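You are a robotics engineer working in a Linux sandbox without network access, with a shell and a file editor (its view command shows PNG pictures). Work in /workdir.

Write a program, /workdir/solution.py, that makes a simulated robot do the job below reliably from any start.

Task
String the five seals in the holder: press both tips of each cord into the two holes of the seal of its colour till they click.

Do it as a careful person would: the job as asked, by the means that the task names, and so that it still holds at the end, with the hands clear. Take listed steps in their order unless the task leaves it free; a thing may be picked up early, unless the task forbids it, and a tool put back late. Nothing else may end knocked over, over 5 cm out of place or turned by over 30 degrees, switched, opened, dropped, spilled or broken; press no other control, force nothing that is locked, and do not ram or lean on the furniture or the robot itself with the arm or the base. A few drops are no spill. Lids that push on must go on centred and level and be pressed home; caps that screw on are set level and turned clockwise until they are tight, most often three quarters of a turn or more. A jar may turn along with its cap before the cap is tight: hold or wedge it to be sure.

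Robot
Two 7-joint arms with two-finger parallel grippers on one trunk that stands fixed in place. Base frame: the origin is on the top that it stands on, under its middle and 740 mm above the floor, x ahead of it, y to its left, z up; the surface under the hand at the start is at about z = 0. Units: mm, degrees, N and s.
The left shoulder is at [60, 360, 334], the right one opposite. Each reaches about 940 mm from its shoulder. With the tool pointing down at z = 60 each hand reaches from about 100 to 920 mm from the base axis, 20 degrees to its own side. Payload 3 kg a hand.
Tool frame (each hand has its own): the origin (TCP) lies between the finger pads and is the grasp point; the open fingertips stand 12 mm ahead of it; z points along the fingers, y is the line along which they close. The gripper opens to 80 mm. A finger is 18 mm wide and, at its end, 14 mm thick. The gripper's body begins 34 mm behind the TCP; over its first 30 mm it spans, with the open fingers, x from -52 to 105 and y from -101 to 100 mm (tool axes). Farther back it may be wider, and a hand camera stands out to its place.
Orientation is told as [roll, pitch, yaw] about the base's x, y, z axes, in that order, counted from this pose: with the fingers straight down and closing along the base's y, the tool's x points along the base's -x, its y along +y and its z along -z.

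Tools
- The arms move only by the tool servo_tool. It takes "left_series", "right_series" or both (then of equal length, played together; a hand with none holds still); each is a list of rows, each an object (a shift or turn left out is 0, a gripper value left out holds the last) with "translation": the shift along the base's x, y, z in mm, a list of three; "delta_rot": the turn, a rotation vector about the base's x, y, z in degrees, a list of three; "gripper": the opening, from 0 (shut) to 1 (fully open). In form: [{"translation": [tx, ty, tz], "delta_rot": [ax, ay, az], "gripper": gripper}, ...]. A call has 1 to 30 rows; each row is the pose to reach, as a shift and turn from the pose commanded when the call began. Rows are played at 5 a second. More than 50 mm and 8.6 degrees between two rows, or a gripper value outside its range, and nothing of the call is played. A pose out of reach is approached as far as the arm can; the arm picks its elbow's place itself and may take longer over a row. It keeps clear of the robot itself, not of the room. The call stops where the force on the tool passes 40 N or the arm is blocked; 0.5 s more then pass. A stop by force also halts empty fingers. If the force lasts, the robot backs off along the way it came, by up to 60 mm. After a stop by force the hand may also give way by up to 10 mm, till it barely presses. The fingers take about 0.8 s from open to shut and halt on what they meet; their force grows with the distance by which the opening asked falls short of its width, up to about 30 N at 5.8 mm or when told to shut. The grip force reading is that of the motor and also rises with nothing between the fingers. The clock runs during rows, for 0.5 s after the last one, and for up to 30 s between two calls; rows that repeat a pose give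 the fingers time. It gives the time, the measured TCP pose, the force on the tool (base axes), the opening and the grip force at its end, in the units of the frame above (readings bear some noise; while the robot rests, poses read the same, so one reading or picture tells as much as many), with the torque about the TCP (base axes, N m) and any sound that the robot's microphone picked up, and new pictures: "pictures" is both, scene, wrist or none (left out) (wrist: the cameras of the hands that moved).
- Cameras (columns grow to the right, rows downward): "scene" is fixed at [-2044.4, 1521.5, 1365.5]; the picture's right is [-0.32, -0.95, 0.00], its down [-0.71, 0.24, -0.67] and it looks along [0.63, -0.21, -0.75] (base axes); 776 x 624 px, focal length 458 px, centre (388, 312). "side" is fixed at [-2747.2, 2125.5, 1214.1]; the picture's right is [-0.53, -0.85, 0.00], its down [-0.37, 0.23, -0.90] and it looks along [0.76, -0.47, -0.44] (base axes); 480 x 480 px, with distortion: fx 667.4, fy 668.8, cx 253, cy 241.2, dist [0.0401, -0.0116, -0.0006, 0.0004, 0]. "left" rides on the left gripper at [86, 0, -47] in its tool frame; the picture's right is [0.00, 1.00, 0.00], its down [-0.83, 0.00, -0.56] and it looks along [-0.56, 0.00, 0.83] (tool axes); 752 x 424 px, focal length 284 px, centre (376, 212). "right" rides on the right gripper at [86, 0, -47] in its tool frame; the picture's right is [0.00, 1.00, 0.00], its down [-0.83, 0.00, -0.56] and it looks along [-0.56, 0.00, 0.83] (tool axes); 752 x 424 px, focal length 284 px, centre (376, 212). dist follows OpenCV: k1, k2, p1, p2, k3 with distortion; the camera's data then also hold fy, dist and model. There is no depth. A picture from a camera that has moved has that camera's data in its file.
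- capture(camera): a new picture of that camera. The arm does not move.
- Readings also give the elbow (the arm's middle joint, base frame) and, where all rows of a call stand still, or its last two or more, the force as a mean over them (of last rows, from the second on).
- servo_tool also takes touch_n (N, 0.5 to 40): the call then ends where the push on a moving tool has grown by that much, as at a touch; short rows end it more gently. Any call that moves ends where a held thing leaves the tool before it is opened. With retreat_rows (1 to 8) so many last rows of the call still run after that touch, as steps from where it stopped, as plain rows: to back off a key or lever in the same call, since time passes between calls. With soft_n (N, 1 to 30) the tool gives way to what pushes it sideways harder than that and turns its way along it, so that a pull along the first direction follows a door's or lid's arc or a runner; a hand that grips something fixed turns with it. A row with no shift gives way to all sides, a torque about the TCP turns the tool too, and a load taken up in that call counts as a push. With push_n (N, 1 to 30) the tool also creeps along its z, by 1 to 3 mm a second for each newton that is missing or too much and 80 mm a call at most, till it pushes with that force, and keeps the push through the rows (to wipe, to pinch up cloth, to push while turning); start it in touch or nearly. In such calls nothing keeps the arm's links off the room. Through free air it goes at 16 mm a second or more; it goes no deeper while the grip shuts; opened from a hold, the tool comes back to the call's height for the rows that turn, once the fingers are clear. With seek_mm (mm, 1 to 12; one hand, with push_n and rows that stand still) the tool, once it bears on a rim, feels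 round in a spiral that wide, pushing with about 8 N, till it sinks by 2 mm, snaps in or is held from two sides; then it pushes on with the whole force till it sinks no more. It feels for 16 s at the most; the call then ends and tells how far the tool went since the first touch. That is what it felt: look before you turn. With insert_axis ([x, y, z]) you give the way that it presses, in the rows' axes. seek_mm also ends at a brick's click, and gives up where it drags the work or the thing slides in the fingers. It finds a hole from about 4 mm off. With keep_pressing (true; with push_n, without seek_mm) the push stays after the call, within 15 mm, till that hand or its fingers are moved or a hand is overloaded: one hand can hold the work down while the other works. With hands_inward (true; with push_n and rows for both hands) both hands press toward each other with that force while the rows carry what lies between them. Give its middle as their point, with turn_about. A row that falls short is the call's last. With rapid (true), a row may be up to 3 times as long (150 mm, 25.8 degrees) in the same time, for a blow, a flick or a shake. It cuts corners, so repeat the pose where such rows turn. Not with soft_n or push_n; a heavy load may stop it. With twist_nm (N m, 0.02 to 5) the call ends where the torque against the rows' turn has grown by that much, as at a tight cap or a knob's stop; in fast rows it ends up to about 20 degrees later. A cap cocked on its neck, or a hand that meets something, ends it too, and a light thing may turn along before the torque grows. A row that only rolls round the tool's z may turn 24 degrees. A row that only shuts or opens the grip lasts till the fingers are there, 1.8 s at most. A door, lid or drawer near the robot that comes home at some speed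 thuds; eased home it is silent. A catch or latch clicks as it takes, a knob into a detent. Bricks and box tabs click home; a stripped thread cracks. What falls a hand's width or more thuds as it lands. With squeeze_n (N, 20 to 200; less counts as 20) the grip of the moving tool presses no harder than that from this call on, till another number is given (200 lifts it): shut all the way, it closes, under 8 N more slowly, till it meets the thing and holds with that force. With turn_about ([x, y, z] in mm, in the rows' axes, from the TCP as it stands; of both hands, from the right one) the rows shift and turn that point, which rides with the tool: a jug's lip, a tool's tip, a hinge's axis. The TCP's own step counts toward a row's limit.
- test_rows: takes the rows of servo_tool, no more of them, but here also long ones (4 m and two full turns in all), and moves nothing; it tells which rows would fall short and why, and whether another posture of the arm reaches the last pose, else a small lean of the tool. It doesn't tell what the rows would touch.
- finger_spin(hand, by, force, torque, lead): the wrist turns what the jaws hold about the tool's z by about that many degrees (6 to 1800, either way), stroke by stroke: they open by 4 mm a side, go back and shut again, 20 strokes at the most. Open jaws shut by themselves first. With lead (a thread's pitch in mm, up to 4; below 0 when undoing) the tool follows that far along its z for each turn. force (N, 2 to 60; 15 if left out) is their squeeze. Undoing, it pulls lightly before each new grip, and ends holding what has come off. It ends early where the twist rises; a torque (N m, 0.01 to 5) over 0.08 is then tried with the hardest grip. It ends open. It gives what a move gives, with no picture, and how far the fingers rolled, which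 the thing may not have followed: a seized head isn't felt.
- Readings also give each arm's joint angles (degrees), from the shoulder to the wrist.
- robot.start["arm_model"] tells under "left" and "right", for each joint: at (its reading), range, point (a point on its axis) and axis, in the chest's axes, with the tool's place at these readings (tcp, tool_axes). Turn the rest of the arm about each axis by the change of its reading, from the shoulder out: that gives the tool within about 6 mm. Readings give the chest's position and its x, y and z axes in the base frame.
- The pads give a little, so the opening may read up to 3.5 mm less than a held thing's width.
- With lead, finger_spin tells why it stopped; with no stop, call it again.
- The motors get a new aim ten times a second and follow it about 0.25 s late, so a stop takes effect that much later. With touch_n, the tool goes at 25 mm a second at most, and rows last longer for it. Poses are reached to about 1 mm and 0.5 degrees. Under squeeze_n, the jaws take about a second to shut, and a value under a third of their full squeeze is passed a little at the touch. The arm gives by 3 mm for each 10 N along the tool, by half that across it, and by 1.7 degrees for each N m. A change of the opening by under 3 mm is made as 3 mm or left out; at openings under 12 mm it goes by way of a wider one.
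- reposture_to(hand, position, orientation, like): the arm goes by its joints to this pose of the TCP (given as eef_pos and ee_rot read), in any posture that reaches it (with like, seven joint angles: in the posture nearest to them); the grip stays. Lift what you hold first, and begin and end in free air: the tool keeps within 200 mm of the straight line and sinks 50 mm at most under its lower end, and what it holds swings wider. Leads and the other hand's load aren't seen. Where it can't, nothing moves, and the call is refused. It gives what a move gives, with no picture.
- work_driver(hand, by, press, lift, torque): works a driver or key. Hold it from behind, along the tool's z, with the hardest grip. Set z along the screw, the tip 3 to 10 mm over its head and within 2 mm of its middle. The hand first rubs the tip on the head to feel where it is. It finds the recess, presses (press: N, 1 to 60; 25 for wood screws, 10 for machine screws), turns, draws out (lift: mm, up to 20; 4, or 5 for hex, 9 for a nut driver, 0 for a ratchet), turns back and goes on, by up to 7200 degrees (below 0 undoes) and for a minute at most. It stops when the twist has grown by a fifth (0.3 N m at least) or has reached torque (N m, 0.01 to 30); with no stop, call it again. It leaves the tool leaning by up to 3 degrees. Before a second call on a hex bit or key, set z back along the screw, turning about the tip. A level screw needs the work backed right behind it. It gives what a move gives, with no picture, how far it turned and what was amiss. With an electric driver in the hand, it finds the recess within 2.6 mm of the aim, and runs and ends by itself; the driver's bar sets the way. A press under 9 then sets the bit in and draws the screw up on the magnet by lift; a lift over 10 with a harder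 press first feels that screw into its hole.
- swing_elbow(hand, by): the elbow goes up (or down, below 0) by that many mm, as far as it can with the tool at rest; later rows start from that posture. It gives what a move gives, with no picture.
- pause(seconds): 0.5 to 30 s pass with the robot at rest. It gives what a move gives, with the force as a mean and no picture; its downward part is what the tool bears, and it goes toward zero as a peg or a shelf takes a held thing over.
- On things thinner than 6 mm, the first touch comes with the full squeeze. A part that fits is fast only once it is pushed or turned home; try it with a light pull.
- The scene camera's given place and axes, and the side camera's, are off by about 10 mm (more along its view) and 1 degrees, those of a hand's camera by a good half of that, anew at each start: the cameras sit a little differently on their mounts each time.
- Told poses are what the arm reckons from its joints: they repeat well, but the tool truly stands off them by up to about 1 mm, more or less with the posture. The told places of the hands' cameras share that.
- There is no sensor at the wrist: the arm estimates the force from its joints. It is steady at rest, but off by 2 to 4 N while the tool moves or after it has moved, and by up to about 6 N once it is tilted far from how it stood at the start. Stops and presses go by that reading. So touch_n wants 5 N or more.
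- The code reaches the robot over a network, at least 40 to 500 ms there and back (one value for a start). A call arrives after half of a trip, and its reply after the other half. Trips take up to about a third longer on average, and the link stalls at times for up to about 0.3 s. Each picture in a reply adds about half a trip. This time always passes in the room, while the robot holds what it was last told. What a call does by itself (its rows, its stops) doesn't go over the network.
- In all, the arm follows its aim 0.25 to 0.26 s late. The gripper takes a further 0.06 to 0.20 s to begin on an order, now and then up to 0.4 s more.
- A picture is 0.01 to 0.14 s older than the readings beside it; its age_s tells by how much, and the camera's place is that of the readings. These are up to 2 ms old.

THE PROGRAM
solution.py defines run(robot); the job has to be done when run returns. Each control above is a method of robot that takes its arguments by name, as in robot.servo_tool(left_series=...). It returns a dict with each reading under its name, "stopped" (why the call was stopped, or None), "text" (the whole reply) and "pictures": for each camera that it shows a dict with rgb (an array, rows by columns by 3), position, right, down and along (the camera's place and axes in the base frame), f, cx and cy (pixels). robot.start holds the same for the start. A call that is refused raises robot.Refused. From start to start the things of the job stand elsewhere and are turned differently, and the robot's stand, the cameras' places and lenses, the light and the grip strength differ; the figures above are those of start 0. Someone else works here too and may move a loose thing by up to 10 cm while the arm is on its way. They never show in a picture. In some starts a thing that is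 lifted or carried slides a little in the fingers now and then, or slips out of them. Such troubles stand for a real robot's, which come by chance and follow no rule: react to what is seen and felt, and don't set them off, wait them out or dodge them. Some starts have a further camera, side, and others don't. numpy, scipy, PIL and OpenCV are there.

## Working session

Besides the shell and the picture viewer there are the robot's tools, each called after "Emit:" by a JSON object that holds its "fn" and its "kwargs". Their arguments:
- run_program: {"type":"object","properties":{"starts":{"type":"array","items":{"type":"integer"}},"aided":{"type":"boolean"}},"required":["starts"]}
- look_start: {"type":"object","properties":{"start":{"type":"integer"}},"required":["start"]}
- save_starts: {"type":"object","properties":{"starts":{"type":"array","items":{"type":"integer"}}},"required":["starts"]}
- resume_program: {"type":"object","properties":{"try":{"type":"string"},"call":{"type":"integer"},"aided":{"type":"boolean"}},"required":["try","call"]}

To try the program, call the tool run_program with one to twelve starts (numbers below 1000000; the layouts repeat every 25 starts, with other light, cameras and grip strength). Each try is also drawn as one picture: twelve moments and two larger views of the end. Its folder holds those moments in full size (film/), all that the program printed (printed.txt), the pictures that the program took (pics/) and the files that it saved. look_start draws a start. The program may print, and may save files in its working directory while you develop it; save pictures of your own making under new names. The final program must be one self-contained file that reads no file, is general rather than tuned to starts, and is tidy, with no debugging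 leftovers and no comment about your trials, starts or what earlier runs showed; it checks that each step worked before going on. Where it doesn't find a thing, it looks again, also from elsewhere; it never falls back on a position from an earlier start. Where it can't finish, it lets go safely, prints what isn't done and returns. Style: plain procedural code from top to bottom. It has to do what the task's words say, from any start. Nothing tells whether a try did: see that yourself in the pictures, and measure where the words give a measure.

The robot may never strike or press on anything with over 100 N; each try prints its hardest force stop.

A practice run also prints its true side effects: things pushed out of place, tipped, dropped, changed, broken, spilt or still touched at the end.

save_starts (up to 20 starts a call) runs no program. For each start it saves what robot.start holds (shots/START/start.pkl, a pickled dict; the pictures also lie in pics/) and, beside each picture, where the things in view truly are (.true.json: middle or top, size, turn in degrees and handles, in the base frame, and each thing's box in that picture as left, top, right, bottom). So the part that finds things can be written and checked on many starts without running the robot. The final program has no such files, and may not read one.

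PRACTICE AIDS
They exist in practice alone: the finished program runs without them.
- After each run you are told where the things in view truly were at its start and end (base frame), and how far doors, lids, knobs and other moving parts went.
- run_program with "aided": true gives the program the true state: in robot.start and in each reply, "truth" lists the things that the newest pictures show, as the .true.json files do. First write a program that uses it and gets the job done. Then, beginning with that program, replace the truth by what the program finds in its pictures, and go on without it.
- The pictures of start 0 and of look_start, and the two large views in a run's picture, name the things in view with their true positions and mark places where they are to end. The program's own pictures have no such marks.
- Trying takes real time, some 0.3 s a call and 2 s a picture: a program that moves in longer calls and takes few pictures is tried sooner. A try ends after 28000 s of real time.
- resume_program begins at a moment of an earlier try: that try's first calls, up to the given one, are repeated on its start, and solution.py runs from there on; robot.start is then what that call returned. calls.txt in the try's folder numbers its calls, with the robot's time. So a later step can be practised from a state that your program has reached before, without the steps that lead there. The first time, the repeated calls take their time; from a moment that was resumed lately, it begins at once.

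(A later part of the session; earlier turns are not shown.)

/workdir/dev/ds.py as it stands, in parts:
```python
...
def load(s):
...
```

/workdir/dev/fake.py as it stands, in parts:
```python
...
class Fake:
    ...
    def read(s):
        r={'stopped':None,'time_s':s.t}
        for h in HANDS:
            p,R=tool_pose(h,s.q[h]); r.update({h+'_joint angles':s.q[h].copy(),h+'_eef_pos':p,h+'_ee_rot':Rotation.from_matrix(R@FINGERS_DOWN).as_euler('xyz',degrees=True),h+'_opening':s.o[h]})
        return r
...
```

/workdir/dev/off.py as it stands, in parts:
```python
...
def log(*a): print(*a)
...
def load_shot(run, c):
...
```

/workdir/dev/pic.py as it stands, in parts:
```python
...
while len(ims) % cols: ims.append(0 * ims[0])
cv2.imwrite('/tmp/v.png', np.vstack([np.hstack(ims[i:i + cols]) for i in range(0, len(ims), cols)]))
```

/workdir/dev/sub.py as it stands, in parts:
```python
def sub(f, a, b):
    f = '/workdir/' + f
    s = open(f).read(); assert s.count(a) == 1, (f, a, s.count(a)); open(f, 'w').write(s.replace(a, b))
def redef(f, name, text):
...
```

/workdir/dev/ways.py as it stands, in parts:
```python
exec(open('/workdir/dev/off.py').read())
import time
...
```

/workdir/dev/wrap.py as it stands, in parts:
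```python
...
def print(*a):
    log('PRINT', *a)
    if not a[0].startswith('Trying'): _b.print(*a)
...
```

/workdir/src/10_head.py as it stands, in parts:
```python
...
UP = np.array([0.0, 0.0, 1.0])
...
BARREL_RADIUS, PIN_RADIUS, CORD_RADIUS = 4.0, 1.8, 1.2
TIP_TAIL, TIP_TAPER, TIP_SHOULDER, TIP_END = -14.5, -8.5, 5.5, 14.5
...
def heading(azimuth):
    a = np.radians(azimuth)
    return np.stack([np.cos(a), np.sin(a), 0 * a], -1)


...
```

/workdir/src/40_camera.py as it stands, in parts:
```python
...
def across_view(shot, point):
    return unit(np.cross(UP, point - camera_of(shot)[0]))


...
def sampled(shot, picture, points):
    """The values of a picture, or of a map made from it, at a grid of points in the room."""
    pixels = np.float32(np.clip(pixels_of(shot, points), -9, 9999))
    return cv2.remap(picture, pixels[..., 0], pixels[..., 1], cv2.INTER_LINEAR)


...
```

```bash
cd /workdir && cat src/40_camera.py src/45_tips.py
```

```text
# ---------------------------------------------------------------- pictures

def new_shot(picture, place, axes, opening, mount):
    """A picture in colours that count from the bench's grey, with the tool pose that it was taken from."""
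    rgb = np.asarray(picture['rgb'], np.float32)
    sample = rgb[::4, ::4].reshape(-1, 3) + 1
    light = sample.mean(1, keepdims=True)
    rgb = rgb / (np.median(sample / light, 0) * np.median(light))
    return SimpleNamespace(rgb=rgb, place=place, axes=axes, mount=mount, opening=opening,
                           f=picture['f'], middle=np.array([picture['cx'], picture['cy']]) - 0.5)


def look(job, hand):
    note(job, job.robot.pause(seconds=0.5))
    picture = job.robot.capture(camera=hand)['pictures'][hand]
    job.last_shot[hand] = new_shot(picture, *pose(job, hand), job.now[hand + '_opening'], job.mount[hand])
    return job.last_shot[hand]


def camera_of(shot):
    """Place and axes of a shot's camera; mount holds the shift and turn by which it sits off its told place."""
    eye = shot.place + shot.axes @ (CAMERA_PLACE + shot.mount[:3])
    return eye, shot.axes @ CAMERA_AXES @ rot(shot.mount[3:])


def pixels_of(shot, points):
    eye, axes = camera_of(shot)
    local = (points - eye) @ axes
    return shot.middle + shot.f * local[..., :2] / np.maximum(local[..., 2:], 1e-3)


def across_view(shot, point):
    return unit(np.cross(UP, point - camera_of(shot)[0]))


def in_sight(shot):
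    """The mask of the pixels that the fingers do not cover."""
    mask = np.ones(shot.rgb.shape[:2], np.uint8)
    for side in (1, -1):
        for part in FINGER_OUTLINE:
            corners = np.array([(x, side * (shot.opening / 2 + y), z) for half, y, z in part for x in (-half, half)])
            pixels = pixels_of(shot, shot.place + corners @ shot.axes.T)
            cv2.fillConvexPoly(mask, cv2.convexHull(np.int32(np.round(pixels))), 0)
    return mask


def level_grid(middle, half, height, step):
    x, y = (np.arange(-h, h + step / 2, step) + m for m, h in zip(middle[:2], half))
    return np.stack(np.broadcast_arrays(x[:, None], y[None, :], float(height)), -1)


def sampled(shot, picture, points):
    """The values of a picture, or of a map made from it, at a grid of points in the room."""
    pixels = np.float32(np.clip(pixels_of(shot, points), -9, 9999))
    return cv2.remap(picture, pixels[..., 0], pixels[..., 1], cv2.INTER_LINEAR)


def disc(radius, step, hollow=-9.0):
    n = int(radius / step) + 1
    r = step * np.hypot(*np.mgrid[-n:n + 1, -n:n + 1])
    weight = np.clip((radius - r) / step + 0.5, 0, 1) * np.clip((r - hollow) / step + 0.5, 0, 1)
    return np.float32(weight / weight.sum())


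def peaks(score, least, apart):
    top = (score >= cv2.dilate(score, np.ones((2 * apart + 1,) * 2))) & (score > least)
    found = np.argwhere(top)
    return found[np.argsort(-score[top])]


# ---------------------------------------------------------------- seals

def holes_in(shot, middle, half):
    """The dark round spots at the height of the seals' tops within some area."""
    step = 0.5
    grid = level_grid(middle, half, SEAL_TOP, step)
    value = sampled(shot, shot.rgb * in_sight(shot)[..., None], grid).max(2)
    inner = cv2.filter2D(value, -1, disc(1.6, step))
    soft = cv2.GaussianBlur(value, (0, 0), 1.2)
    around = np.min([np.roll(soft, np.int32(np.round(heading(a)[:2] * 4.1 / step)), (0, 1)) for a in range(0, 360, 30)], 0)
    depth = cv2.GaussianBlur(cv2.filter2D(value, -1, disc(3.8, step, 2.6)) - cv2.filter2D(value, -1, disc(2.6, step)), (0, 0), 1)
    holes = []
    for i, j in peaks(np.float32(depth * (around > 1.2 * inner + 0.08)), 0.05, 6)[:60]:
        patch = depth[i - 1:i + 2, j - 1:j + 2]
        if patch.shape == (3, 3):
            slip = [(p[2] - p[0]) / max(4 * p[1] - 2 * p[0] - 2 * p[2], 1e-6) for p in (patch[:, 1], patch[1])]
            holes.append(grid[i, j] + step * np.append(np.clip(slip, -1, 1), 0))
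    return holes


def colour_name(rgb):
    tint = rgb / rgb.sum()
    return min(COLOURS, key=lambda colour: np.linalg.norm(tint - TINTS[colour]))


def seals_in(shot, middle, half):
    """The seals that show both their holes, each as the two holes' places, by colour."""
    holes = holes_in(shot, middle, half)
    best = {}
    for a in holes:
        for b in holes:
            if b[1] - a[1] > HOLE_OFFSET and abs(np.linalg.norm(b - a) / (2 * HOLE_OFFSET) - 1) < 0.12:
                across = np.cross(UP, unit(b - a))
                between = np.array([[a + t * (b - a) + s * across for t in (0.25, 0.4, 0.5, 0.6, 0.75)] for s in (-2, 0, 2)])
                beside = np.array([[(a + b) / 2 + s * across for s in (-10, 10)]])
                top, off = sampled(shot, shot.rgb, between).reshape(-1, 3), sampled(shot, shot.rgb, beside)
                value = top.max(1)
                flaw = value.std() / value.mean() + 0.3 * off.max(2).min() / value.mean()
                colour = colour_name(top.mean(0))
                if flaw < best.get(colour, (0.3,))[0]:
                    best[colour] = flaw, np.array([a, b])
    return {colour: pair for colour, (_, pair) in best.items()}


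def fit_mount(shots, sightings):
    """Finds how a camera sits on its hand from the holes seen in differently turned shots; gives the holes."""
    mount = shots[0].mount
    colours = [colour for colour in COLOURS if any(colour in seen for seen in sightings)]
    first = [np.median([seen[colour] for seen in sightings if colour in seen], 0) for colour in colours]
    marks = [(shot, colours.index(colour), pixels_of(shot, pair))
             for shot, seen in zip(shots, sightings) for colour, pair in seen.items()]

    def holes_of(x):
        return np.dstack([x[7:].reshape(-1, 2, 2), np.full((len(colours), 2), SEAL_TOP + x[6])])

    def misfit(x):
        mount[:] = x[:6]
        holes = holes_of(x)
        return np.concatenate([x[:7] / MOUNT_SPREAD] + [(pixels_of(shot, holes[k]) - seen).ravel() / 0.6 for shot, k, seen in marks])

    x = np.concatenate([mount, [0], np.array(first)[..., :2].ravel()])
    for loss in ('soft_l1', 'cauchy'):
        x = least_squares(misfit, x, loss=loss, f_scale=3).x
    error = np.abs(misfit(x)[7:]).reshape(-1, 4).max(1) * 0.6
    return dict(zip(colours, holes_of(x))), error


# ---------------------------------------------------------------- the chart

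def chart_points(foot, azimuth, across, up):
    """Places on the chart's board; foot and azimuth may be stacks."""
    back, side = heading(azimuth)[..., None, :], heading(azimuth + 90)[..., None, :]
    slope = np.sin(np.radians(CHART_LEAN)) * back + np.cos(np.radians(CHART_LEAN)) * UP
    return foot[..., None, :] + np.asarray(across)[:, None] * side + np.asarray(up)[:, None] * slope


def find_chart(shots, front):
    """The middle of the chart's lower edge and the way that it leans, from its bright outline, or None."""
    n, half = 14, CHART_WIDTH / 2
    rim = np.array([(a, 0, 0, 1) for a in np.linspace(8 - half, half - 8, 2 * n)]
                   + [(s * half, u, -s, 0) for s in (1, -1) for u in np.linspace(10, 130, n)])
    lights = [in_sight(shot) * (9 + np.log(np.maximum(cv2.GaussianBlur(shot.rgb.min(2), (0, 0), 1), 1))) for shot in shots]

    def contrast(guess, reach):
        total = 0
        for shot, light in zip(shots, lights):
            inside, outside = (sampled(shot, light, chart_points(guess * [1, 1, 0], guess[:, 2], *(rim[:, :2] + r * rim[:, 2:]).T))
                               for r in (reach, -reach))
            total += np.where(np.minimum(inside, outside) > 8.9, np.clip(inside - outside, -0.3, 0.3), 0).mean(1)
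        return total / len(shots)

    guess = np.mgrid[front:500:7, -300:301:8, -40:41:3].reshape(3, -1).T.astype(float)
    score = np.concatenate([contrast(part, 6) for part in np.array_split(guess, 12)])
    guess = guess[score.argmax()] + np.mgrid[-8:9:2, -10:11:2, -4:5].reshape(3, -1).T
    score = contrast(guess, 3)
    best = guess[score.argmax()]
    return (best * [1, 1, 0], best[2]) if score.max() > 0.08 else None


# ---------------------------------------------------------------- cords and tips

def inks(rgb, ground):
    """How much of each cord's colour, and of brass, the pixels hold; ground is the brightness around them."""
    light = rgb.mean(-1)
    chroma = (rgb - light[..., None]) / (3 * light[..., None] + 0.3)
    hues = np.float32([TINTS[colour] for colour in COLOURS[:4]]) - np.float32(1 / 3)
    amount = chroma @ np.float32(unit(hues)).T
    nearest = amount.argmax(-1)
    ink = {colour: np.clip(1.7 * amount[..., k] / np.linalg.norm(hues[k]) - 0.25, 0, 1) * (nearest == k)
           for k, colour in enumerate(COLOURS[:4])}
    ink['brass'] = np.clip(amount[..., 1] / 0.09 - 0.25, 0, 1) * (nearest == 1)
    ink['white'] = np.clip((light / (ground + 0.05) - 1.15) / 0.55, 0, 1) * np.clip(2.5 - amount.max(-1) / 0.03, 0, 1)
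    return ink


def hidden_by(shot, solids, mask):
    """Clears the pixels of a mask that some boxes cover."""
    signs = np.mgrid[-1:2:2, -1:2:2, -1:2:2].reshape(3, -1).T
    eye, view = camera_of(shot)
    for centre, axes, half, _ in solids:
        corners = centre + (signs * half) @ axes.T
        if ((corners - eye) @ view[:, 2]).min() > 5:
            cv2.fillConvexPoly(mask, cv2.convexHull(np.int32(np.round(pixels_of(shot, corners)))), 0)
    return mask


def ink_maps(shot, grid, screens):
    """The inks on a level grid with a step of 1 mm, leaving out what lies behind the fingers or some boxes."""
    rgb = sampled(shot, shot.rgb, grid)
    seen = sampled(shot, np.float32(hidden_by(shot, screens, in_sight(shot))), grid) > 0.99
    light = np.where(seen, rgb.mean(2), 1)
    ground = cv2.medianBlur(np.uint8(np.clip(100 * light, 0, 255)), 31) / np.float32(100)
    return {name: np.float32(ink * seen) for name, ink in inks(rgb, ground).items()}


def matches(ink, grid, colour, marks, cells):
    """Near each of some cells, where and how a pattern of marks (along, across, two weights) fits the inks best."""
    along, across, of_colour, of_brass = np.float32(marks).T
    trials = np.mgrid[-5:9, -1:2, 0:360:10].reshape(3, -1).T
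    ahead, aside = heading(trials[:, 2])[:, None, :2], heading(trials[:, 2] + 90)[:, None, :2]
    spots = np.float32((trials[:, :1] + along)[..., None] * ahead + (trials[:, 1:2] + across)[..., None] * aside)
    found = []
    for cell in cells:
        rows, columns = spots[..., 0] + np.float32(cell[0]), spots[..., 1] + np.float32(cell[1])
        score = (cv2.remap(ink[colour], columns, rows, cv2.INTER_LINEAR) @ of_colour
                 + cv2.remap(ink['brass'], columns, rows, cv2.INTER_LINEAR) @ of_brass)
        t, s, azimuth = trials[score.argmax()]
        centre = grid[tuple(cell)] + t * heading(azimuth) + s * heading(azimuth + 90)
        found.append(SimpleNamespace(colour=colour, centre=centre, way=heading(azimuth), score=score.max()))
    return sorted(found, key=lambda match: -match.score)


def tips_on(ink, grid, colour):
    """The tips of one colour on a map of inks, the likeliest first."""
    marks = [(t, s, 1 / 15, 0) for t in (-9, -6, -3, 0, 3) for s in (-2.5, 0, 2.5)]
    marks += [(t, k * s, -1 / 10, 0) for t, s in ((-17, 6), (-12, 6.5), (-6, 7.5), (1, 7.5), (8.5, 4.5), (13, 4.5)) for k in (1, -1)]
    marks += [(t, 0, 0, 0.7 / 3) for t in (8, 10, 12)] + [(-15, 0, 0.15, 0)]
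    marks += [(t, s, 0, -0.15) for t, s in ((18, 0), (20, 0), (17, 3.5), (17, -3.5), (10, 5), (10, -5))]
    kept = []
    for tip in matches(ink, grid, colour, marks, peaks(cv2.GaussianBlur(ink[colour], (0, 0), 2.8), 0.5, 3)[:40]):
        if tip.score > 0.7 and all(np.linalg.norm(barrel_of(tip) - barrel_of(other)) > 7 for other in kept):
            kept.append(tip)
    return kept


def stretches_on(ink, grid, colour):
    """Straight stretches of bare cord on a map of inks; they are told, and can be taken, like tips."""
    marks = [(t, s, -0.15 if s else 0.2, 0) for t in (-10, -6, -2, 2, 6) for s in (-3.5, 0, 3.5)]
    cells = peaks(cv2.GaussianBlur(ink[colour], (0, 0), 1), 0.25, 3)[:150]
    return [stretch for stretch in matches(ink, grid, colour, marks, cells) if stretch.score > 0.45]


def barrel_of(tip):
    return tip.centre - 3 * tip.way


def outline_gap(shot, pixels, centre, way, profile):
    """How far pixels lie outside the picture of a round, convex part of a tip."""
    fan = heading(np.arange(0, 360, 15.0))[:, :2]
    side = unit(np.cross(way, [0.01, 0.02, 1]))
    ring = fan @ [side, np.cross(way, side)]
    outline = pixels_of(shot, np.concatenate([centre + t * way + r * ring for t, r in profile]))
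    ahead = unit(outline[-len(fan):].mean(0) - outline[:len(fan)].mean(0))
    normals = (fan @ [ahead, ahead[::-1] * [-1, 1]]).T
    return (pixels @ normals - (outline @ normals).max(0)).max(1)


def patch_round(shot, centre, way, profile):
    """The visible pixels within the picture of a round body, with their inks."""
    rows, columns = np.nonzero(in_sight(shot))
    pixels = np.stack([columns, rows], 1)
    pixels = pixels[np.abs(pixels - pixels_of(shot, centre)).max(1) < 100]
    pixels = pixels[outline_gap(shot, pixels, centre, way, profile) < 0]
    if len(pixels) < 100:
        raise Setback('the tip is out of sight')
    rgb = shot.rgb[pixels[:, 1], pixels[:, 0]]
    return SimpleNamespace(shot=shot, pixels=pixels, ink=inks(rgb, np.percentile(rgb.mean(1), 40)))


def covered_by(patch, centre, way):
    """How far a tip's barrel and its pin would cover each pixel of a patch."""
    barrel, pin = (0.5 - 0.5 * np.tanh(outline_gap(patch.shot, patch.pixels, centre, way, profile))
                   for profile in (BARREL_PROFILE, PIN_PROFILE))
    return barrel, pin * (1 - barrel)


def mismatch(patch, colour, centre, way):
    barrel, pin = covered_by(patch, centre, way)
    if colour == 'gold':
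        return barrel + 0.7 * pin - patch.ink['gold']
    return np.concatenate([barrel - patch.ink[colour], 0.7 * (pin - patch.ink['brass'])])


def direction(azimuth, pitch):
    return np.cos(np.radians(pitch)) * heading(azimuth) + np.sin(np.radians(pitch)) * UP


def fit_tip(shots, tip):
    """Refines the place and direction of a tip till its outline fits some shots."""
    x = np.append(tip.centre, [azimuth_of(tip.way), 0])
    for _ in range(2):
        patches = [patch_round(shot, x[:3], direction(*x[3:]), [(-13, 7), (-9, 9), (8, 9), (19, 5)]) for shot in shots]

        def misfit(x):
            return np.concatenate([mismatch(patch, tip.colour, x[:3], direction(*x[3:])) for patch in patches] + [x[4:] / 20])

        x = least_squares(misfit, x, x_scale=[1, 1, 1, 5, 5], loss='soft_l1', f_scale=0.4, max_nfev=20).x
    return SimpleNamespace(colour=tip.colour, centre=x[:3], way=direction(*x[3:]))


def lowest_of(centre, way):
    """The height of the lowest point of a tip."""
    return centre[2] + min(t * way[2] - r * np.hypot(*way[:2]) for t, r in BARREL_PROFILE + PIN_PROFILE)


def slide_in(shots, held):
    """How far a held tip has slid along itself and aside, from the edges that all of some shots show round its pin."""
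    step = 0.25
    t, s = np.mgrid[-4:25:step, -7:7:step]
    points = held.centre + t[..., None] * held.way + s[..., None] * np.array([0, 1, 0])
    views = [sampled(shot, shot.rgb, shot.place + points @ shot.axes.T) for shot in shots]
    slopes = np.array([np.gradient(cv2.GaussianBlur(np.log(view + 0.15), (0, 0), 1), step, axis=(0, 1)) for view in views])
    along, across = np.minimum(np.linalg.norm(slopes, axis=-1), 0.6).min(0)
    brass = np.min([inks(view, 1)['brass'] for view in views], 0)
    slides = np.mgrid[-7:7.1:step, -2:2.1:step].reshape(2, -1).T

    def mean_at(values, marks):
        cells = np.int32(np.round((slides[:, None] + [(a, k * b) for a, b in marks for k in (1, -1)] - [t[0, 0], s[0, 0]]) / step))
        return values[cells[..., 0], cells[..., 1]].mean(1)

    pin = mean_at(brass, [(a, 0.6) for a in (6.5, 8, 9.5, 11, 12.5)])
    score = (mean_at(across, [(a, PIN_RADIUS) for a in (6.5, 8, 9.5, 11)] + [(12.5, 1.4), (13.7, 0.9), (3.5, 4), (4.5, 4)])
             + mean_at(along, [(TIP_SHOULDER, 2.6), (TIP_SHOULDER, 3.3), (TIP_END, 0)]) * 0.6
             + pin * 0.4 - np.linalg.norm(slides, axis=1) * 0.01)
    return slides[score.argmax()], pin[score.argmax()]


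def bare_pin(shots, hole, colour):
    """How much more of a pin shows over a hole, in all of some low shots, than when its tip is home."""
    step = 0.25
    up, aside = np.mgrid[-1:11:step, -6:6:step]
    brass = [inks(sampled(shot, shot.rgb, hole + up[..., None] * UP + aside[..., None] * across_view(shot, hole)), 1)['gold']
             for shot in shots]
    width = step * np.min(brass, 0).sum(1)
    return step * ((width > PIN_RADIUS) & (width < PIN_RADIUS + BARREL_RADIUS)).sum() - (colour != 'gold')


def crossing(a, b, through_a, through_b):
    """Where two lines of sight come nearest each other, and how near."""
    u, v = unit(through_a - a), unit(through_b - b)
    s, t = np.linalg.lstsq(np.stack([u, -v], 1), b - a, rcond=None)[0]
    return (a + s * u + b + t * v) / 2, np.linalg.norm(a + s * u - b - t * v)
```

```bash
cd /workdir && for s in 1 18 20 19 13 23; do echo == $s; grep -E "gaps" runs/020_start$s/log.txt | cut -c1-150 | head -14; done
```

```text
== 1
1051 c816 gaps white right 0 133 2 [(-1.0, '[-0.1  1.   0.4]'), (1.75, '[-0.   1.   5.')]
1276 c1001 gaps red left -42 133 2 [(-1.0, '[0.9 0.1 0.4]'), (-1.0, '[1.  0.1 0.')]
1286 c1010 gaps gold left -42 133 2 [(6.0, '[ 0.1 -0.4  5.4'), (1.0, '[0.1 0.6 0.4]')]
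1334 c1053 gaps blue left 42 133 2 [(-1.0, '[ 0.8 -0.1  4.4'), (-1.0, '[ 0.9 -0.1  0.4]')]
1344 c1062 gaps green left 22 133 2 [(-1.0, '[0.1 0.3 0.4'), (-1.0, '[0.1 0.3 0.4')]
1354 c1071 gaps white left 22 133 2 [(-1.0, '[-0.1  0.   0.4]'), (-1.0, '[-0.   1.   0.')]
1376 c1085 gaps gold left -22 133 2 [(1.5, '[0.1 0.6 0.4'), (1.75, '[ 0.1 -0.4  0.4]')]
1521 c1231 gaps gold left -42 133 2 [(0.0, '[ 0.1  0.6 -0.6'), (0.0, '[ 0.1  0.6 -0.6]')]
== 18
1123 c910 gaps red right -42 133 2 [(-1.0, '[-0.7 -0.4  0.4'), (-1.0, '[-0.7 -0.4  0.4]')]
1133 c919 gaps gold right 22 133 2 [(0.0, '[-0.1 -0.9  0.4]'), (6.0, '[-0.2  0.2  5.4')]
1183 c966 gaps blue right 22 133 2 [(-1.0, '[-0.3 -0.5  0.4'), (-1.0, '[-0.3 -0.4  4.4')]
1193 c975 gaps green right 42 133 2 [(-1.0, '[-0.5 -0.2  0.4'), (-1.0, '[-0.5 -0.3  4.')]
1202 c984 gaps white right 42 133 2 [(-1.0, '[-0.1  0.7  0.'), (-1.0, '[-0.1  0.5  0.4')]
1224 c998 gaps gold right -42 133 2 [(0.0, '[-0.1  0.1  0.4]'), (1.0, '[-0.2  0.2  0.4')]
== 20
1480 c1076 gaps red right -42 133 2 [(2.25, '[-0.1  0.5  4.5'), (-1.0, '[-0.2  0.5  0.5]')]
1537 c1120 gaps gold right 22 112 2 [(0.0, '[-0.3 -0.3  0.'), (6.25, '[-0.3 -0.3  5.5]')]
1593 c1166 gaps blue right 42 133 2 [(-1.0, '[0.2 0.4 0.5'), (-1.0, '[0.2 0.4 4.5')]
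1603 c1175 gaps green right 42 133 2 [(0.5, '[0.1 0.1 4.5'), (-1.0, '[0.1 0.1 0.')]
1616 c1185 gaps white right -42 133 2 [(-1.0, '[0.2 0.7 5.5'), (-1.0, '[0.2 0.6 0.5')]
1639 c1200 gaps red right -42 133 2 [(-1.0, '[-0.1 -0.5  0.5'), (-1.0, '[-0.2 -0.5  0.5]')]
1650 c1209 gaps gold right 22 133 2 [(0.0, '[-0.3 -0.3  0.'), (0.0, '[-0.3 -0.3  0.5]')]
== 19
1284 c1062 gaps red right 0 133 2 [(-1.0, '[-0.1  0.3  1.5'), (9.75, '[-0.1  0.3  0.')]
1363 c1143 gaps gold right -42 133 2 [(1.75, '[-0.2 -0.8  1.5]'), (3.75, '[-0.2 -0.8  0.5]')]
1500 c1289 gaps blue right -42 133 2 [(-1.0, '[0.1 0.6 0.'), (-1.0, '[0.1 0.6 0.5]')]
1509 c1298 gaps green right -42 133 2 [(-1.0, '[ 0.  -0.6  0.5'), (-1.0, '[ 0.  -0.5  0.')]
1518 c1307 gaps white right -22 133 2 [(-1.0, '[0.2 0.1 0.5]'), (-1.0, '[0.1 0.2 0.')]
1538 c1321 gaps red right 0 133 2 [(-1.0, '[-0.1 -0.7  1.5'), (6.0, '[-0.1 -0.7  0.')]
1609 c1400 gaps gold right -42 133 2 [(2.75, '[-0.2 -0.8  0.5]'), (4.75, '[-0.2 -0.8 -0.5]')]
1754 c1553 gaps red right 0 133 2 [(-1.0, '[-0.1 -0.7  1.5'), (-1.0, '[-0.1 -0.7  0.')]
1764 c1562 gaps gold right -42 133 2 [(3.75, '[-0.2  0.2  0.5]'), (8.5, '[-0.2  0.2 -0.5]')]
1901 c1711 gaps gold right -42 133 2 [(4.25, '[-0.2 -0.8  0.5]'), (8.75, '[-0.2 -0.8 -0.5]')]
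2034 c1861 gaps gold right -42 133 2 [(3.5, '[-0.2 -0.8  0.5]'), (6.5, '[-0.2 -0.8 -0.5]')]
2173 c2013 gaps gold right -42 133 2 [(3.25, '[-0.2 -0.8  0.5]'), (7.0, '[-0.2 -0.8 -0.5]')]
2307 c2163 gaps gold right -42 133 2 [(3.75, '[-0.2 -0.8  0.5]'), (9.25, '[-0.2 -0.8 -0.5]')]
2441 c2315 gaps gold right -42 133 2 [(2.5, '[-0.2 -0.8  0.5]'), (7.5, '[-0.2 -0.8 -0.5]')]
== 13
1230 c960 gaps red right -42 133 2 [(-1.0, '[ 0.7 -0.8  0.5'), (-1.0, '[0.8 0.1 0.5')]
1241 c969 gaps gold right 22 133 2 [(1.75, '[ 0.1 -0.2  1.5'), (0.0, '[ 0.  -0.2  0.5')]
1323 c1049 gaps blue right 42 133 2 [(-1.0, '[0.3 0.4 0.'), (-1.0, '[0.3 0.4 0.5]')]
1333 c1058 gaps green right 42 133 2 [(-1.0, '[0.2 0.3 0.5'), (-1.0, '[0.2 0.3 0.5]')]
1346 c1069 gaps white right 138 133 2 [(-1.0, '[-0.   0.2  0.'), (-1.0, '[-0.1  0.2  0.5]')]
1369 c1083 gaps gold right 22 133 2 [(0.0, '[ 0.1 -0.2 -0.5'), (0.0, '[ 0.  -0.2  0.5')]
== 23
1351 c995 gaps red right -42 133 2 [(-1.0, '[ 0.7 -0.1  0.4'), (-1.0, '[ 0.6 -0.2  0.')]
1362 c1004 gaps gold right 0 112 2 [(1.5, '[ 0.3 -0.3  0.4'), (0.0, '[0.3 0.7 0.')]
1454 c1086 gaps blue right 42 133 2 [(-1.0, '[0.6 0.3 0.'), (-1.0, '[0.7 0.3 0.4]')]
1467 c1097 gaps green right 138 133 2 [(-1.0, '[0.3 0.5 0.4'), (-1.0, '[0.4 0.4 0.4')]
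1478 c1106 gaps white right 138 112 2 [(-1.0, '[ 0.8 -0.2  1.4'), (-1.0, '[-0.2 -0.3  0.4')]
1501 c1120 gaps gold right 22 112 2 [(0.0, '[ 0.3  0.7 -0.6'), (0.0, '[0.3 0.7 0.')]
```

```bash
cd /workdir && grep -c "watch" runs/020_*/log.txt; for s in 2 3 8 13 17 19 23 24; do echo == $s; grep -E "PROUD" runs/020_start$s/log.txt | cut -c1-250 | head -6; done
```

```text
runs/020_start1/log.txt:37
runs/020_start13/log.txt:28
runs/020_start17/log.txt:25
runs/020_start18/log.txt:28
runs/020_start19/log.txt:85
runs/020_start2/log.txt:20
runs/020_start20/log.txt:31
runs/020_start21/log.txt:26
runs/020_start23/log.txt:28
runs/020_start24/log.txt:25
runs/020_start3/log.txt:25
runs/020_start8/log.txt:25
== 2
== 3
== 8
== 13
== 17
== 19
== 23
== 24
```

```bash
cd /workdir && sed -i "s#^def rundir(run): .*#def rundir(run): return '/workdir/runs/' + run if os.path.isdir('/workdir/runs/' + run) else glob.glob('/workdir/runs/%s*' % run)[0]#" dev/off.py && cat > dev/gapset.py <<'EOF'
# collects inspection shots with truth into /tmp/gapset.pkl
exec(open('/workdir/dev/off.py').read())
cases = []
for d in sorted(sum([glob.glob('/workdir/runs/%s_*' % r) for r in sys.argv[1:]], [])):
    run = os.path.basename(d)
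    shots = sorted(map(num, glob.glob(d + '/shot*.pkl')))
    for line in open(d + '/log.txt'):
        m = re.match(r'\s*\d+ c(\d+) gaps (\w+) (\w+) (-?\d+) (\d+) (\d)', line)
        if not m: continue
        c, colour, n = int(m[1]), m[2], int(m[6])
        ss = [load_shot(run, k) for k in [s for s in shots if s <= c][-n:]]
        jn = min(k for k in list(map(num, glob.glob(d + '/job*.pkl'))) + [10**6] if k > c)
        jn = max(k for k in map(num, glob.glob(d + '/job*.pkl')) if k <= c)
        job = pickle.load(open(d + '/job%03d.pkl' % jn, 'rb'))
        T = [t['centre'] for t in ss[-1].truth if t['name'] == colour + ' cord tip']
        for s in ss: s.rgb = s.rgb.astype(np.float16); del s.raw
        zs = {k: min(T, key=lambda t: np.linalg.norm(t - job['holes'][colour][k])) for k in job['filled'][colour]}
        cases.append(SimpleNamespace(run=run, c=c, colour=colour, shots=ss, holes=job['holes'][colour], zs=zs, az=int(m[4]), frame=job['frame']))
pickle.dump(cases, open('/tmp/gapset.pkl', 'wb'))
print(len(cases))
EOF
python3 dev/gapset.py 020
cat > /tmp/g1.py <<'EOF'
exec(open('/workdir/dev/off.py').read())
cases = pickle.load(open('/tmp/gapset.pkl', 'rb'))
sel = [c for c in cases if any(z[2] > 62 for z in c.zs.values())] + [c for c in cases if c.run.endswith('19') and c.c in (1062, 1143, 1562)]
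tiles = []
for c in sel[:16]:
    row = []
    for s in c.shots:
        s.rgb = s.rgb.astype(np.float32)
        up, aside = np.mgrid[28:-12:-0.25, -24:24:0.25]
        mid = c.holes.mean(0)
        v = sampled(s, s.rgb, mid + up[..., None] * UP + aside[..., None] * across_view(s, mid))
        row.append(np.uint8(np.clip(v * 110, 0, 255)))
    t = np.ascontiguousarray(np.hstack(row)[..., ::-1])
    cv2.putText(t, '%s %d %s' % (c.run[9:], c.c, [int(z[2]) for z in c.zs.values()]), (2, 12), 0, 0.45, (0, 0, 255), 1)
    tiles.append(t)
while len(tiles) % 4: tiles.append(tiles[0] * 0)
cv2.imwrite('/tmp/v.png', np.vstack([np.hstack(tiles[i:i + 4]) for i in range(0, len(tiles), 4)]))
print(len(sel))
EOF
python3 /tmp/g1.py
```

```text
82
18
```

View /tmp/v.png

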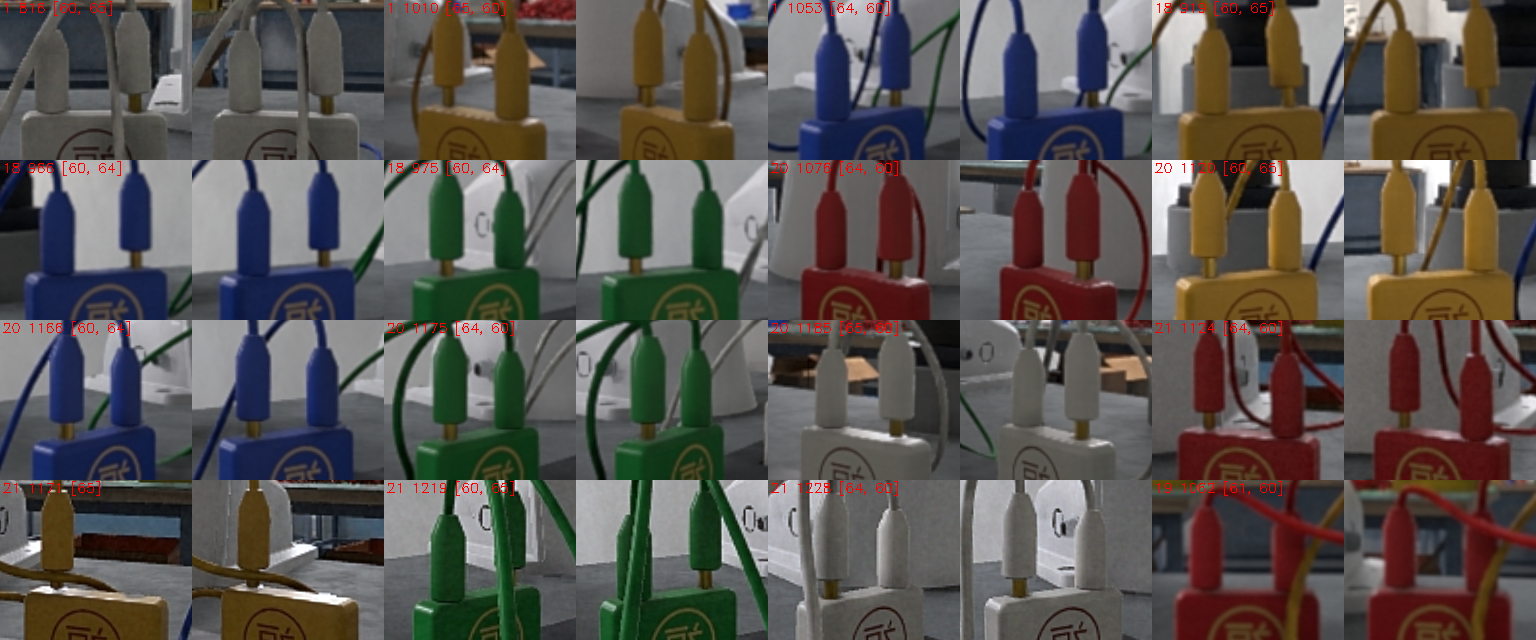

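```bash
cd /workdir && cat > /tmp/g2.py <<'EOF'
exec(open('/workdir/dev/off.py').read())
cases = pickle.load(open('/tmp/gapset.pkl', 'rb'))
def standing_out(shot, hole, P):
    step = 0.25
    up, aside = np.mgrid[-4:34:step, -10:10:step]
    view = sampled(shot, shot.rgb, hole + up[..., None] * UP + aside[..., None] * across_view(shot, hole))
    slopes = np.array(np.gradient(cv2.GaussianBlur(np.log(view + 0.15), (0, 0), 1), step, axis=(0, 1)))
    lifts = np.arange(-0.5, 8.1, 0.5)
    lift, shift, lean = np.meshgrid(lifts, np.arange(-2.5, 2.6, step), (-0.06, -0.03, 0, 0.03, 0.06), indexing='ij')
    marks = [(u, 4, 0, 1, P[0]) for u in (1.5, 2.5, 3.5, 5, 7, 9, 11, 12, 13)] + [(14 + u, 4 - u * 0.367, 0.34, 0.94, P[1]) for u in (1, 2, 3, 4, 5)] + [(-0.7, a, 1, 0, P[2]) for a in (1, 2.2, 3.2)]
    score = 0
    for u, a, nu, na, w in marks:
        for side in (1, -1):
            n = np.linalg.norm(nu * slopes[0] + side * na * slopes[1], axis=-1)
            t = np.linalg.norm(-side * na * slopes[0] + nu * slopes[1], axis=-1)
            e = np.sqrt(np.minimum(n, P[4])) * np.clip(1 - P[3] * t / (n + 0.01), 0, 1)
            score = score + w * e[np.int32(np.round((lift + u + 4) / step)), np.int32(np.round((shift + lean * u + side * a + 10) / step))]
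    s = score.max((1, 2)) / sum(2 * m[4] for m in marks)
    return s[lifts >= 3].max() - s[lifts <= 1.5].max(), lifts[s.argmax()]
for c in cases:
    for s in c.shots: s.rgb = s.rgb.astype(np.float32)
for P in [(1, 1, 1, 0, 9), (1, 1, 1, 1, 9), (1, 1, 1, 2, 9), (1, 1, 1, 2, .3), (1, 1, 1, 3, .3), (1, 1, 1, 2, .15), (1, 1, 2, 2, .3), (1, 1, 0.5, 2, .3), (1, 2, 1, 2, .3)]:
    R = [(c.run[9:], c.c, c.colour, int(z[2]), [standing_out(s, c.holes[k], P) for s in c.shots]) for c in cases for k, z in c.zs.items()]
    pr = np.array([[x[0] for x in r[4]] for r in R if r[3] > 62 and len(r[4]) == 2]); ho = np.array([[x[0] for x in r[4]] for r in R if r[3] <= 62 and len(r[4]) == 2])
    print(P, 'proud', np.sort(100 * pr.ravel())[:4], np.sort(100 * pr.mean(1))[[0, 1, len(pr) // 2]], 'home', np.sort(100 * ho.ravel())[-4:], np.sort(100 * ho.mean(1))[[len(ho) // 2, -2, -1]])
EOF
python3 /tmp/g2.py
```

```text
(1, 1, 1, 0, 9) proud [-0.6  6.4  6.8 14.6] [10.8 16.8 23.8] home [-0.8  1.   1.5  2.2] [-16.8  -1.7   0.7]
(1, 1, 1, 1, 9) proud [ 1.   5.5  9.  13.6] [15.1 17.6 27.7] home [-2.1 -2.1  0.7  0.8] [-20.5  -3.2  -0.7]
(1, 1, 1, 2, 9) proud [-1.5  6.3  9.3 11.2] [14.2 14.9 25.8] home [-3.1 -1.5 -0.4 -0.2] [-19.8  -4.5  -0.3]
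(1, 1, 1, 2, 0.3) proud [3.6 5.8 5.9 7.7] [ 6.8  7.4 12.1] home [-2.8 -2.4 -0.2  1. ] [-10.8  -2.1  -1.4]
(1, 1, 1, 3, 0.3) proud [2.1 5.9 6.5 7.1] [ 6.2  9.5 13. ] home [-2.2 -2.  -1.9  2.2] [-10.2  -2.   -1.2]
(1, 1, 1, 2, 0.15) proud [3.4 3.7 3.8 4.4] [4.1 4.5 7.8] home [-1.6 -1.1  0.1  0.8] [-7.5 -1.2 -0.7]
(1, 1, 2, 2, 0.3) proud [-0.6  1.1  1.7  2.7] [1.1 2.2 8.6] home [-2.6 -1.9 -1.5 -0.8] [-12.6  -3.6  -1.7]
(1, 1, 0.5, 2, 0.3) proud [4.5 8.5 9.4 9.6] [10.2 10.7 14.4] home [-2.2  0.4  0.6  1.3] [-10.   -1.5  -1.4]
(1, 2, 1, 2, 0.3) proud [5.4 8.4 9.  9.4] [10.2 10.6 14.5] home [-2.  -1.4  1.2  1.3] [-12.5  -1.9  -0.4]
```

```bash
cd /workdir && cat > /tmp/e1.py <<'EOF'
exec(open('/workdir/dev/sub.py').read())
redef('src/45_tips.py', 'bare_pin', '''def standing_fits(shot, hole):
    """How well the edges in a low shot fit a tip that is home in a hole, and one that stands out of it."""
    step = 0.25
    up, aside = np.mgrid[-4:34:step, -10:10:step]
    view = sampled(shot, shot.rgb, hole + up[..., None] * UP + aside[..., None] * across_view(shot, hole))
    rise, run = np.gradient(cv2.GaussianBlur(np.log(view + 0.15), (0, 0), 1), step, axis=(0, 1))
    lift, shift, lean = np.mgrid[-0.5:8.1:0.5, -2.5:2.6:step, -0.06:0.07:0.03]
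    taper = TIP_SHOULDER - TIP_TAPER
    marks = [(height, BARREL_RADIUS, 0) for height in (1.5, 2.5, 3.5, 5, 7, 9, 11, 12, 13)]
    marks += [(taper + t, BARREL_RADIUS - 0.37 * t, 20) for t in range(1, 6)] + [(-0.7, radius, 90) for radius in (2, 3.2)]
    fit = 0
    for (height, radius, slant), side in product(marks, (1, -1)):
        out, high = heading(slant)[:2] * [side, 1]
        across, along = (np.linalg.norm(slope, axis=-1) + 0.01 for slope in (out * run + high * rise, out * rise - high * run))
        row, column = np.int32(np.round([(lift + height - up[0, 0]) / step, (shift + lean * height + side * radius - aside[0, 0]) / step]))
        fit = fit + (np.maximum(across - along, 0) / np.sqrt(across))[row, column] / (2 * len(marks))
    return fit[lift <= 1.5].max(), fit[lift >= 3].max()
''')
EOF
cat dev/sub.py; python3 /tmp/e1.py; cat > /tmp/g3.py <<'EOF'
exec(open('/workdir/dev/off.py').read())
cases = pickle.load(open('/tmp/gapset.pkl', 'rb'))
for c in cases:
    for s in c.shots: s.rgb = s.rgb.astype(np.float32)
np.set_printoptions(precision=2)
R = [(c.run[9:], c.c, c.colour, int(z[2]), np.mean([standing_fits(s, c.holes[k]) for s in c.shots], 0)) for c in cases for k, z in c.zs.items()]
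pr = np.array([r[4] for r in R if r[3] > 62]); ho = np.array([r[4] for r in R if r[3] <= 62])
print('proud diff', np.sort(pr[:, 1] - pr[:, 0])[:6], 'abs', np.sort(pr.max(1))[:6])
print('home diff', np.sort(ho[:, 1] - ho[:, 0])[-8:], 'abs', np.sort(ho.max(1))[:12])
print([r for r in R if r[4].max() < 0.25 or abs(r[4][1] - r[4][0]) < 0.05])
E = np.array([np.mean([standing_fits(s, c.holes.mean(0)) for s in c.shots], 0) for c in cases if abs(c.az) < 30])
print('empty', np.sort(E.max(1)))
print([np.mean([standing_fits(s, c.holes[1 - list(c.zs)[0]]) for s in c.shots], 0) for c in cases if len(c.zs) == 1])
EOF
python3 /tmp/g3.py
```

```text
def sub(f, a, b):
    f = '/workdir/' + f
    s = open(f).read(); assert s.count(a) == 1, (f, a, s.count(a)); open(f, 'w').write(s.replace(a, b))
def redef(f, name, text):
    import re
    f = '/workdir/' + f
    s = open(f).read()
    m = re.search(r'^def %s\(.*?(?=^\n\n|\Z)' % name, s, re.S | re.M)
    assert m, name
    end = m.end() + (2 if not text else 0)
    open(f, 'w').write(s[:m.start()] + text.lstrip('\n') + s[end:])
proud diff [0.17 0.19 0.2  0.24 0.24 0.25] abs [0.59 0.62 0.67 0.68 0.7  0.8 ]
home diff [-0.07 -0.07 -0.04 -0.04 -0.03 -0.02 -0.   -0.  ] abs [0.35 0.44 0.46 0.46 0.46 0.46 0.48 0.49 0.49 0.5  0.51 0.51]
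[('1', 816, 'white', 60, array([0.51, 0.49])), ('19', 1307, 'white', 60, array([0.58, 0.56])), ('19', 2464, 'gold', 60, array([0.56, 0.52])), ('2', 1302, 'white', 61, array([0.52, 0.48])), ('21', 1288, 'gold', 60, array([0.56, 0.56])), ('23', 1106, 'white', 61, array([0.78, 0.78]))]
empty [0.4  0.4  0.41 0.41 0.42 0.42 0.43 0.44 0.44 0.45 0.46 0.47 0.48 0.48 0.49 0.49 0.5  0.51 0.51 0.52 0.53 0.55 0.56 0.57 0.57 0.59 0.64 0.64 0.67]
[array([0.14, 0.06]), array([0.28, 0.2 ]), array([0.33, 0.29]), array([0.28, 0.21])]
```

```bash
cd /workdir && for d in runs/01[789]_* runs/020_*; do n=$(grep " open " $d/log.txt | grep -c X); [ $n -gt 0 ] && echo $d $n $(grep " open " $d/log.txt | grep X | head -3 | cut -c1-32); done; grep -n "STEP\|PRINT\|survey\| lay \|fit\|press " runs/020_start2/log.txt | awk -F: '$1>0' | grep -A60 "STEP white" | cut -c1-170 | head -70
```

```text
runs/020_start1 1 1036 c806 open -- -- oo -- X-
269:1261 c930 STEP white move right [ 169.4 -174.9    4. ] (0, 0, 0) 8.2
271:1278 c939 fit [ 168.4 -178.     4.9] 62 8 T-me [ 0.6  2.  -0.9] yaw 154.0 tilt 90
273:1286 c944 lay [ 118.9 -150.5    4. ] -180 1.9 False False
275:1305 c956 survey 0 wh(116,-151,180)(235,-101,100)
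276:1305 c956 STEP white move right [ 116. -151.    4.] (40, 0, 0) 8.3
278:1317 c963 fit [ 116.1 -150.     5.1] -179 -1 T-me [-0.1 -1.  -1.1] yaw -90.0 tilt 90
280:1324 c968 lay [ 132.1 -230.5    4. ] -155 0.9 True False
282:1343 c982 survey 0 wh(208,-106,180)(130,-231,-149)
283:1343 c982 STEP white move left [ 208. -106.    4.] (0, 180, 0) 3.7
285:1362 c993 fit [ 209.3 -105.9    4.8] 178 -1 T-me [-1.3 -0.1 -0.8] yaw 88.0 tilt 90
287:1370 c998 lay [ 119.  -190.5    4. ] -155 1.4 False False
289:1387 c1010 survey 0 wh(117,-190,-149)(134,-237,-149)
290:1387 c1010 STEP white press left [ 117.7 -190.5    4. ] (45, 0, 0) 0
292:1395 c1017 fit [ 118.  -189.9    3.5] -151 6 T-me [ 0.  -1.1  0.5] yaw 115.0 tilt 90
295:1407 c1028 press 0 40 28
306:1459 c1076 survey 0 wh(168,-241,-160)
307:1459 c1076 STEP white move left [ 168.4 -241.1    4. ] (-15, 180, 45) 9.0
309:1473 c1085 fit [ 168.6 -241.5    3.7] -156 -7 T-me [ 0.4 -0.5  0.3] yaw -71.0 tilt 90
310:1473 c1085 PRINT Trying again: the white tip cannot be taken as it lies.
312:1481 c1091 survey 0 wh(168,-241,-160)
313:1481 c1091 STEP white pull left [ 286.5 -319.3    4. ] (0, 0, 0) 15.1
316:1506 c1104 PRINT Trying again: the white cord does not lie where it was seen.
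318:1515 c1110 survey 0 wh(168,-241,-160)
319:1515 c1110 STEP white pull left [ 216.  -225.5    4. ] (-15, 0, 0) 16.4
322:1543 c1126 lay [ 180.4 -229.2    4. ] -180 2.9 True False
324:1558 c1137 survey 0 wh(187,-237,80)
325:1558 c1137 STEP white move left [ 187.2 -237.2    4. ] (0, 0, -25) 10.3
328:1575 c1149 PRINT Trying again: the white tip is not where it was seen.
330:1580 c1154 survey 0 wh(188,-237,90)
331:1580 c1154 STEP white pull left [ 307. -296.    4.] (20, 0, 0) 15.0
334:1604 c1167 PRINT Trying again: the white cord does not lie where it was seen.
336:1614 c1173 survey 0 wh(188,-237,90)
337:1614 c1173 STEP white pull left [ 303.  -313.5    4. ] (20, 0, 0) 15.6
341:1637 c1187 PRINT Trying again: the white cord does not lie where it was seen.
343:1647 c1193 survey 0 wh(188,-237,90)
344:1647 c1193 STEP white pull left [ 304.3 -276.1    4. ] (20, 0, 25) 17.5
346:1661 c1200 PRINT Trying again: the white tip cannot be taken as it lies.
348:1668 c1205 survey 0 wh(187,-236,80)
349:1668 c1205 STEP white pull left [ 304.4 -278.8    4. ] (20, 0, 25) 19.9
352:1692 c1219 PRINT Trying again: the white cord does not lie where it was seen.
354:1701 c1225 survey 0 wh(187,-237,80)
355:1701 c1225 STEP white move left [ 187.3 -237.2    4. ] (0, 0, -25) 19.7
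358:1721 c1237 PRINT Trying again: the white tip is not where it was seen.
360:1727 c1242 survey 0 wh(188,-237,90)
361:1727 c1242 STEP white pull left [ 299.  -266.3    4. ] (0, 0, 25) 24.8
363:1744 c1249 PRINT Trying again: the white cord does not lie where it was seen.
365:1753 c1255 survey 0 
372:1819 c1306 survey 0 
373:1824 c1309 PRINT Not done: 1 white tip(s) not in the seal.
```

```bash
cd /workdir && cat dev/pic.py | head -20; sed -n 290,330p runs/020_start2/log.txt | cut -c1-170; python3 dev/pic.py 020_start2 3 0.7 - 1010 1076 1104 1137 1145 1149
```

```text
import sys, glob, re, os, cv2, numpy as np
# pic.py run cols scale crop call...
run, cols, scale, crop = sys.argv[1], int(sys.argv[2]), float(sys.argv[3]), sys.argv[4]
d = glob.glob('/workdir/runs/%s*' % run)[0]
num = lambda f: int(re.findall(r'\d+', os.path.basename(f))[0])
shots = sorted(map(num, glob.glob(d + '/shot*.pkl')))
pics = sorted([f for f in glob.glob(d + '/pics/*.png') if num(f) > 0], key=num)
ims = []
for c in sys.argv[5:]:
    k = int(np.argmin([abs(s - int(c)) for s in shots]))
    im = cv2.imread(pics[k])
    if crop != '-':
        x0, y0, x1, y1 = map(int, crop.split(',')); im = im[y0:y1, x0:x1]
    im = cv2.resize(im, None, fx=scale, fy=scale, interpolation=cv2.INTER_CUBIC if scale > 1 else cv2.INTER_AREA)
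    cv2.putText(im, 'c%d' % shots[k], (4, 16), 0, 0.5, (0, 255, 255), 1)
    ims.append(im)
while len(ims) % cols: ims.append(0 * ims[0])
cv2.imwrite('/tmp/v.png', np.vstack([np.hstack(ims[i:i + cols]) for i in range(0, len(ims), cols)]))
1387 c1010 STEP white press left [ 117.7 -190.5    4. ] (45, 0, 0) 0
1388 c1011 views [ 25.  -43.3   0. ] [21.7 12.5  0. ] [24.2 22. ] 21
1395 c1017 fit [ 118.  -189.9    3.5] -151 6 T-me [ 0.  -1.1  0.5] yaw 115.0 tilt 90
1404 c1025 gripped -0.1 [ 0.2  0.1 -0.1] 6.6  3.2:0 2.1:0 1.8:2 1.7:3
1407 c1028 held 0.5 0.25 brass 0.98 T-me [-0.2 -0.4 -1. ] yaw 118.0 tilt 90
1407 c1028 press 0 40 28
1419 c1038 held 0.25 -0.25 brass 1.00 T-me [-0.6 -0.8  0.6] yaw -26.0 tilt 5
1422 c1041 holes [ 271.1 -230.2   54.2] 0.0 [[271.0, -230.0, 31.0]]
1422 c1041 above 0 0 [ 271.1 -240.7   54.2] T-me [-1.1 -0.5  0.9] yaw -26.0 tilt 5
1427 c1047 probe 0  3.7:1 3.0:4 2.9:6 2.9:11 2.9:13
1430 c1051 holes [ 271.1 -230.2   54.2] 0.0 [[271.0, -230.0, 31.0]]
1430 c1051 above -1.8 0 [ 271.1 -240.7   54.2] T-me [-0.9 -0.6  0.5] yaw -26.0 tilt 5
1436 c1058 probe -1  4.3:-0 2.5:0 2.3:1 1.1:4 0.5:6 -0.2:7
1444 c1067 pushed False d[ 0.3 -0.1] f[-1.  7.]  5.9:11 5.4:13 5.0:16 4.5:18 3.1:18 3.0:21 2.7:24 2.6:26 2.6:32
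1444 c1068 HEARD snap
1459 c1076 open -- -- -- -- -o
1459 c1076 survey 0 wh(168,-241,-160)
1459 c1076 STEP white move left [ 168.4 -241.1    4. ] (-15, 180, 45) 9.0
1464 c1077 views [ 45.3 -21.1  30. ] [0. 0. 0.] [116.8  72.2] 20
1473 c1085 fit [ 168.6 -241.5    3.7] -156 -7 T-me [ 0.4 -0.5  0.3] yaw -71.0 tilt 90
1473 c1085 PRINT Trying again: the white tip cannot be taken as it lies.
1481 c1091 open -- -- -- -- -o
1481 c1091 survey 0 wh(168,-241,-160)
1481 c1091 STEP white pull left [ 286.5 -319.3    4. ] (0, 0, 0) 15.1
1481 c1091 views [32.1 38.3  0. ] [0. 0. 0.] [23.3 39.5] 21
1496 c1097 other views
1506 c1104 PRINT Trying again: the white cord does not lie where it was seen.
1515 c1110 open -- -- -- -- -o
1515 c1110 survey 0 wh(168,-241,-160)
1515 c1110 STEP white pull left [ 216.  -225.5    4. ] (-15, 0, 0) 16.4
1515 c1110 views [24.6  4.3 60. ] [-4.3 24.6  0. ] [36.6 68.4] 27
1542 c1125 gripped 0.1 [-0.  -0.3 -0. ] 0.0  1.9:1 1.9:4
1543 c1126 lay [ 180.4 -229.2    4. ] -180 2.9 True False
1558 c1137 open -- -- -- -- -o
1558 c1137 survey 0 wh(187,-237,80)
1558 c1137 STEP white move left [ 187.2 -237.2    4. ] (0, 0, -25) 10.3
1563 c1138 views [ 41.  -28.7   0. ] [0. 0. 0.] [40.6 40.2] 20
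1571 c1145 other views
1575 c1149 PRINT Trying again: the white tip is not where it was seen.
1580 c1154 open -- -- -- -- -o
1580 c1154 survey 0 wh(188,-237,90)
```

```bash
cd /workdir && sed -i "s#^d = glob.glob('/workdir/runs/%s\*' % run)\[0\]#d = '/workdir/runs/' + run if os.path.isdir('/workdir/runs/' + run) else glob.glob('/workdir/runs/%s*' % run)[0]#" dev/pic.py && python3 dev/pic.py 020_start2 2 1 - 1076 1104 1137 1145 1147 1149
```

```text
(no output)
```

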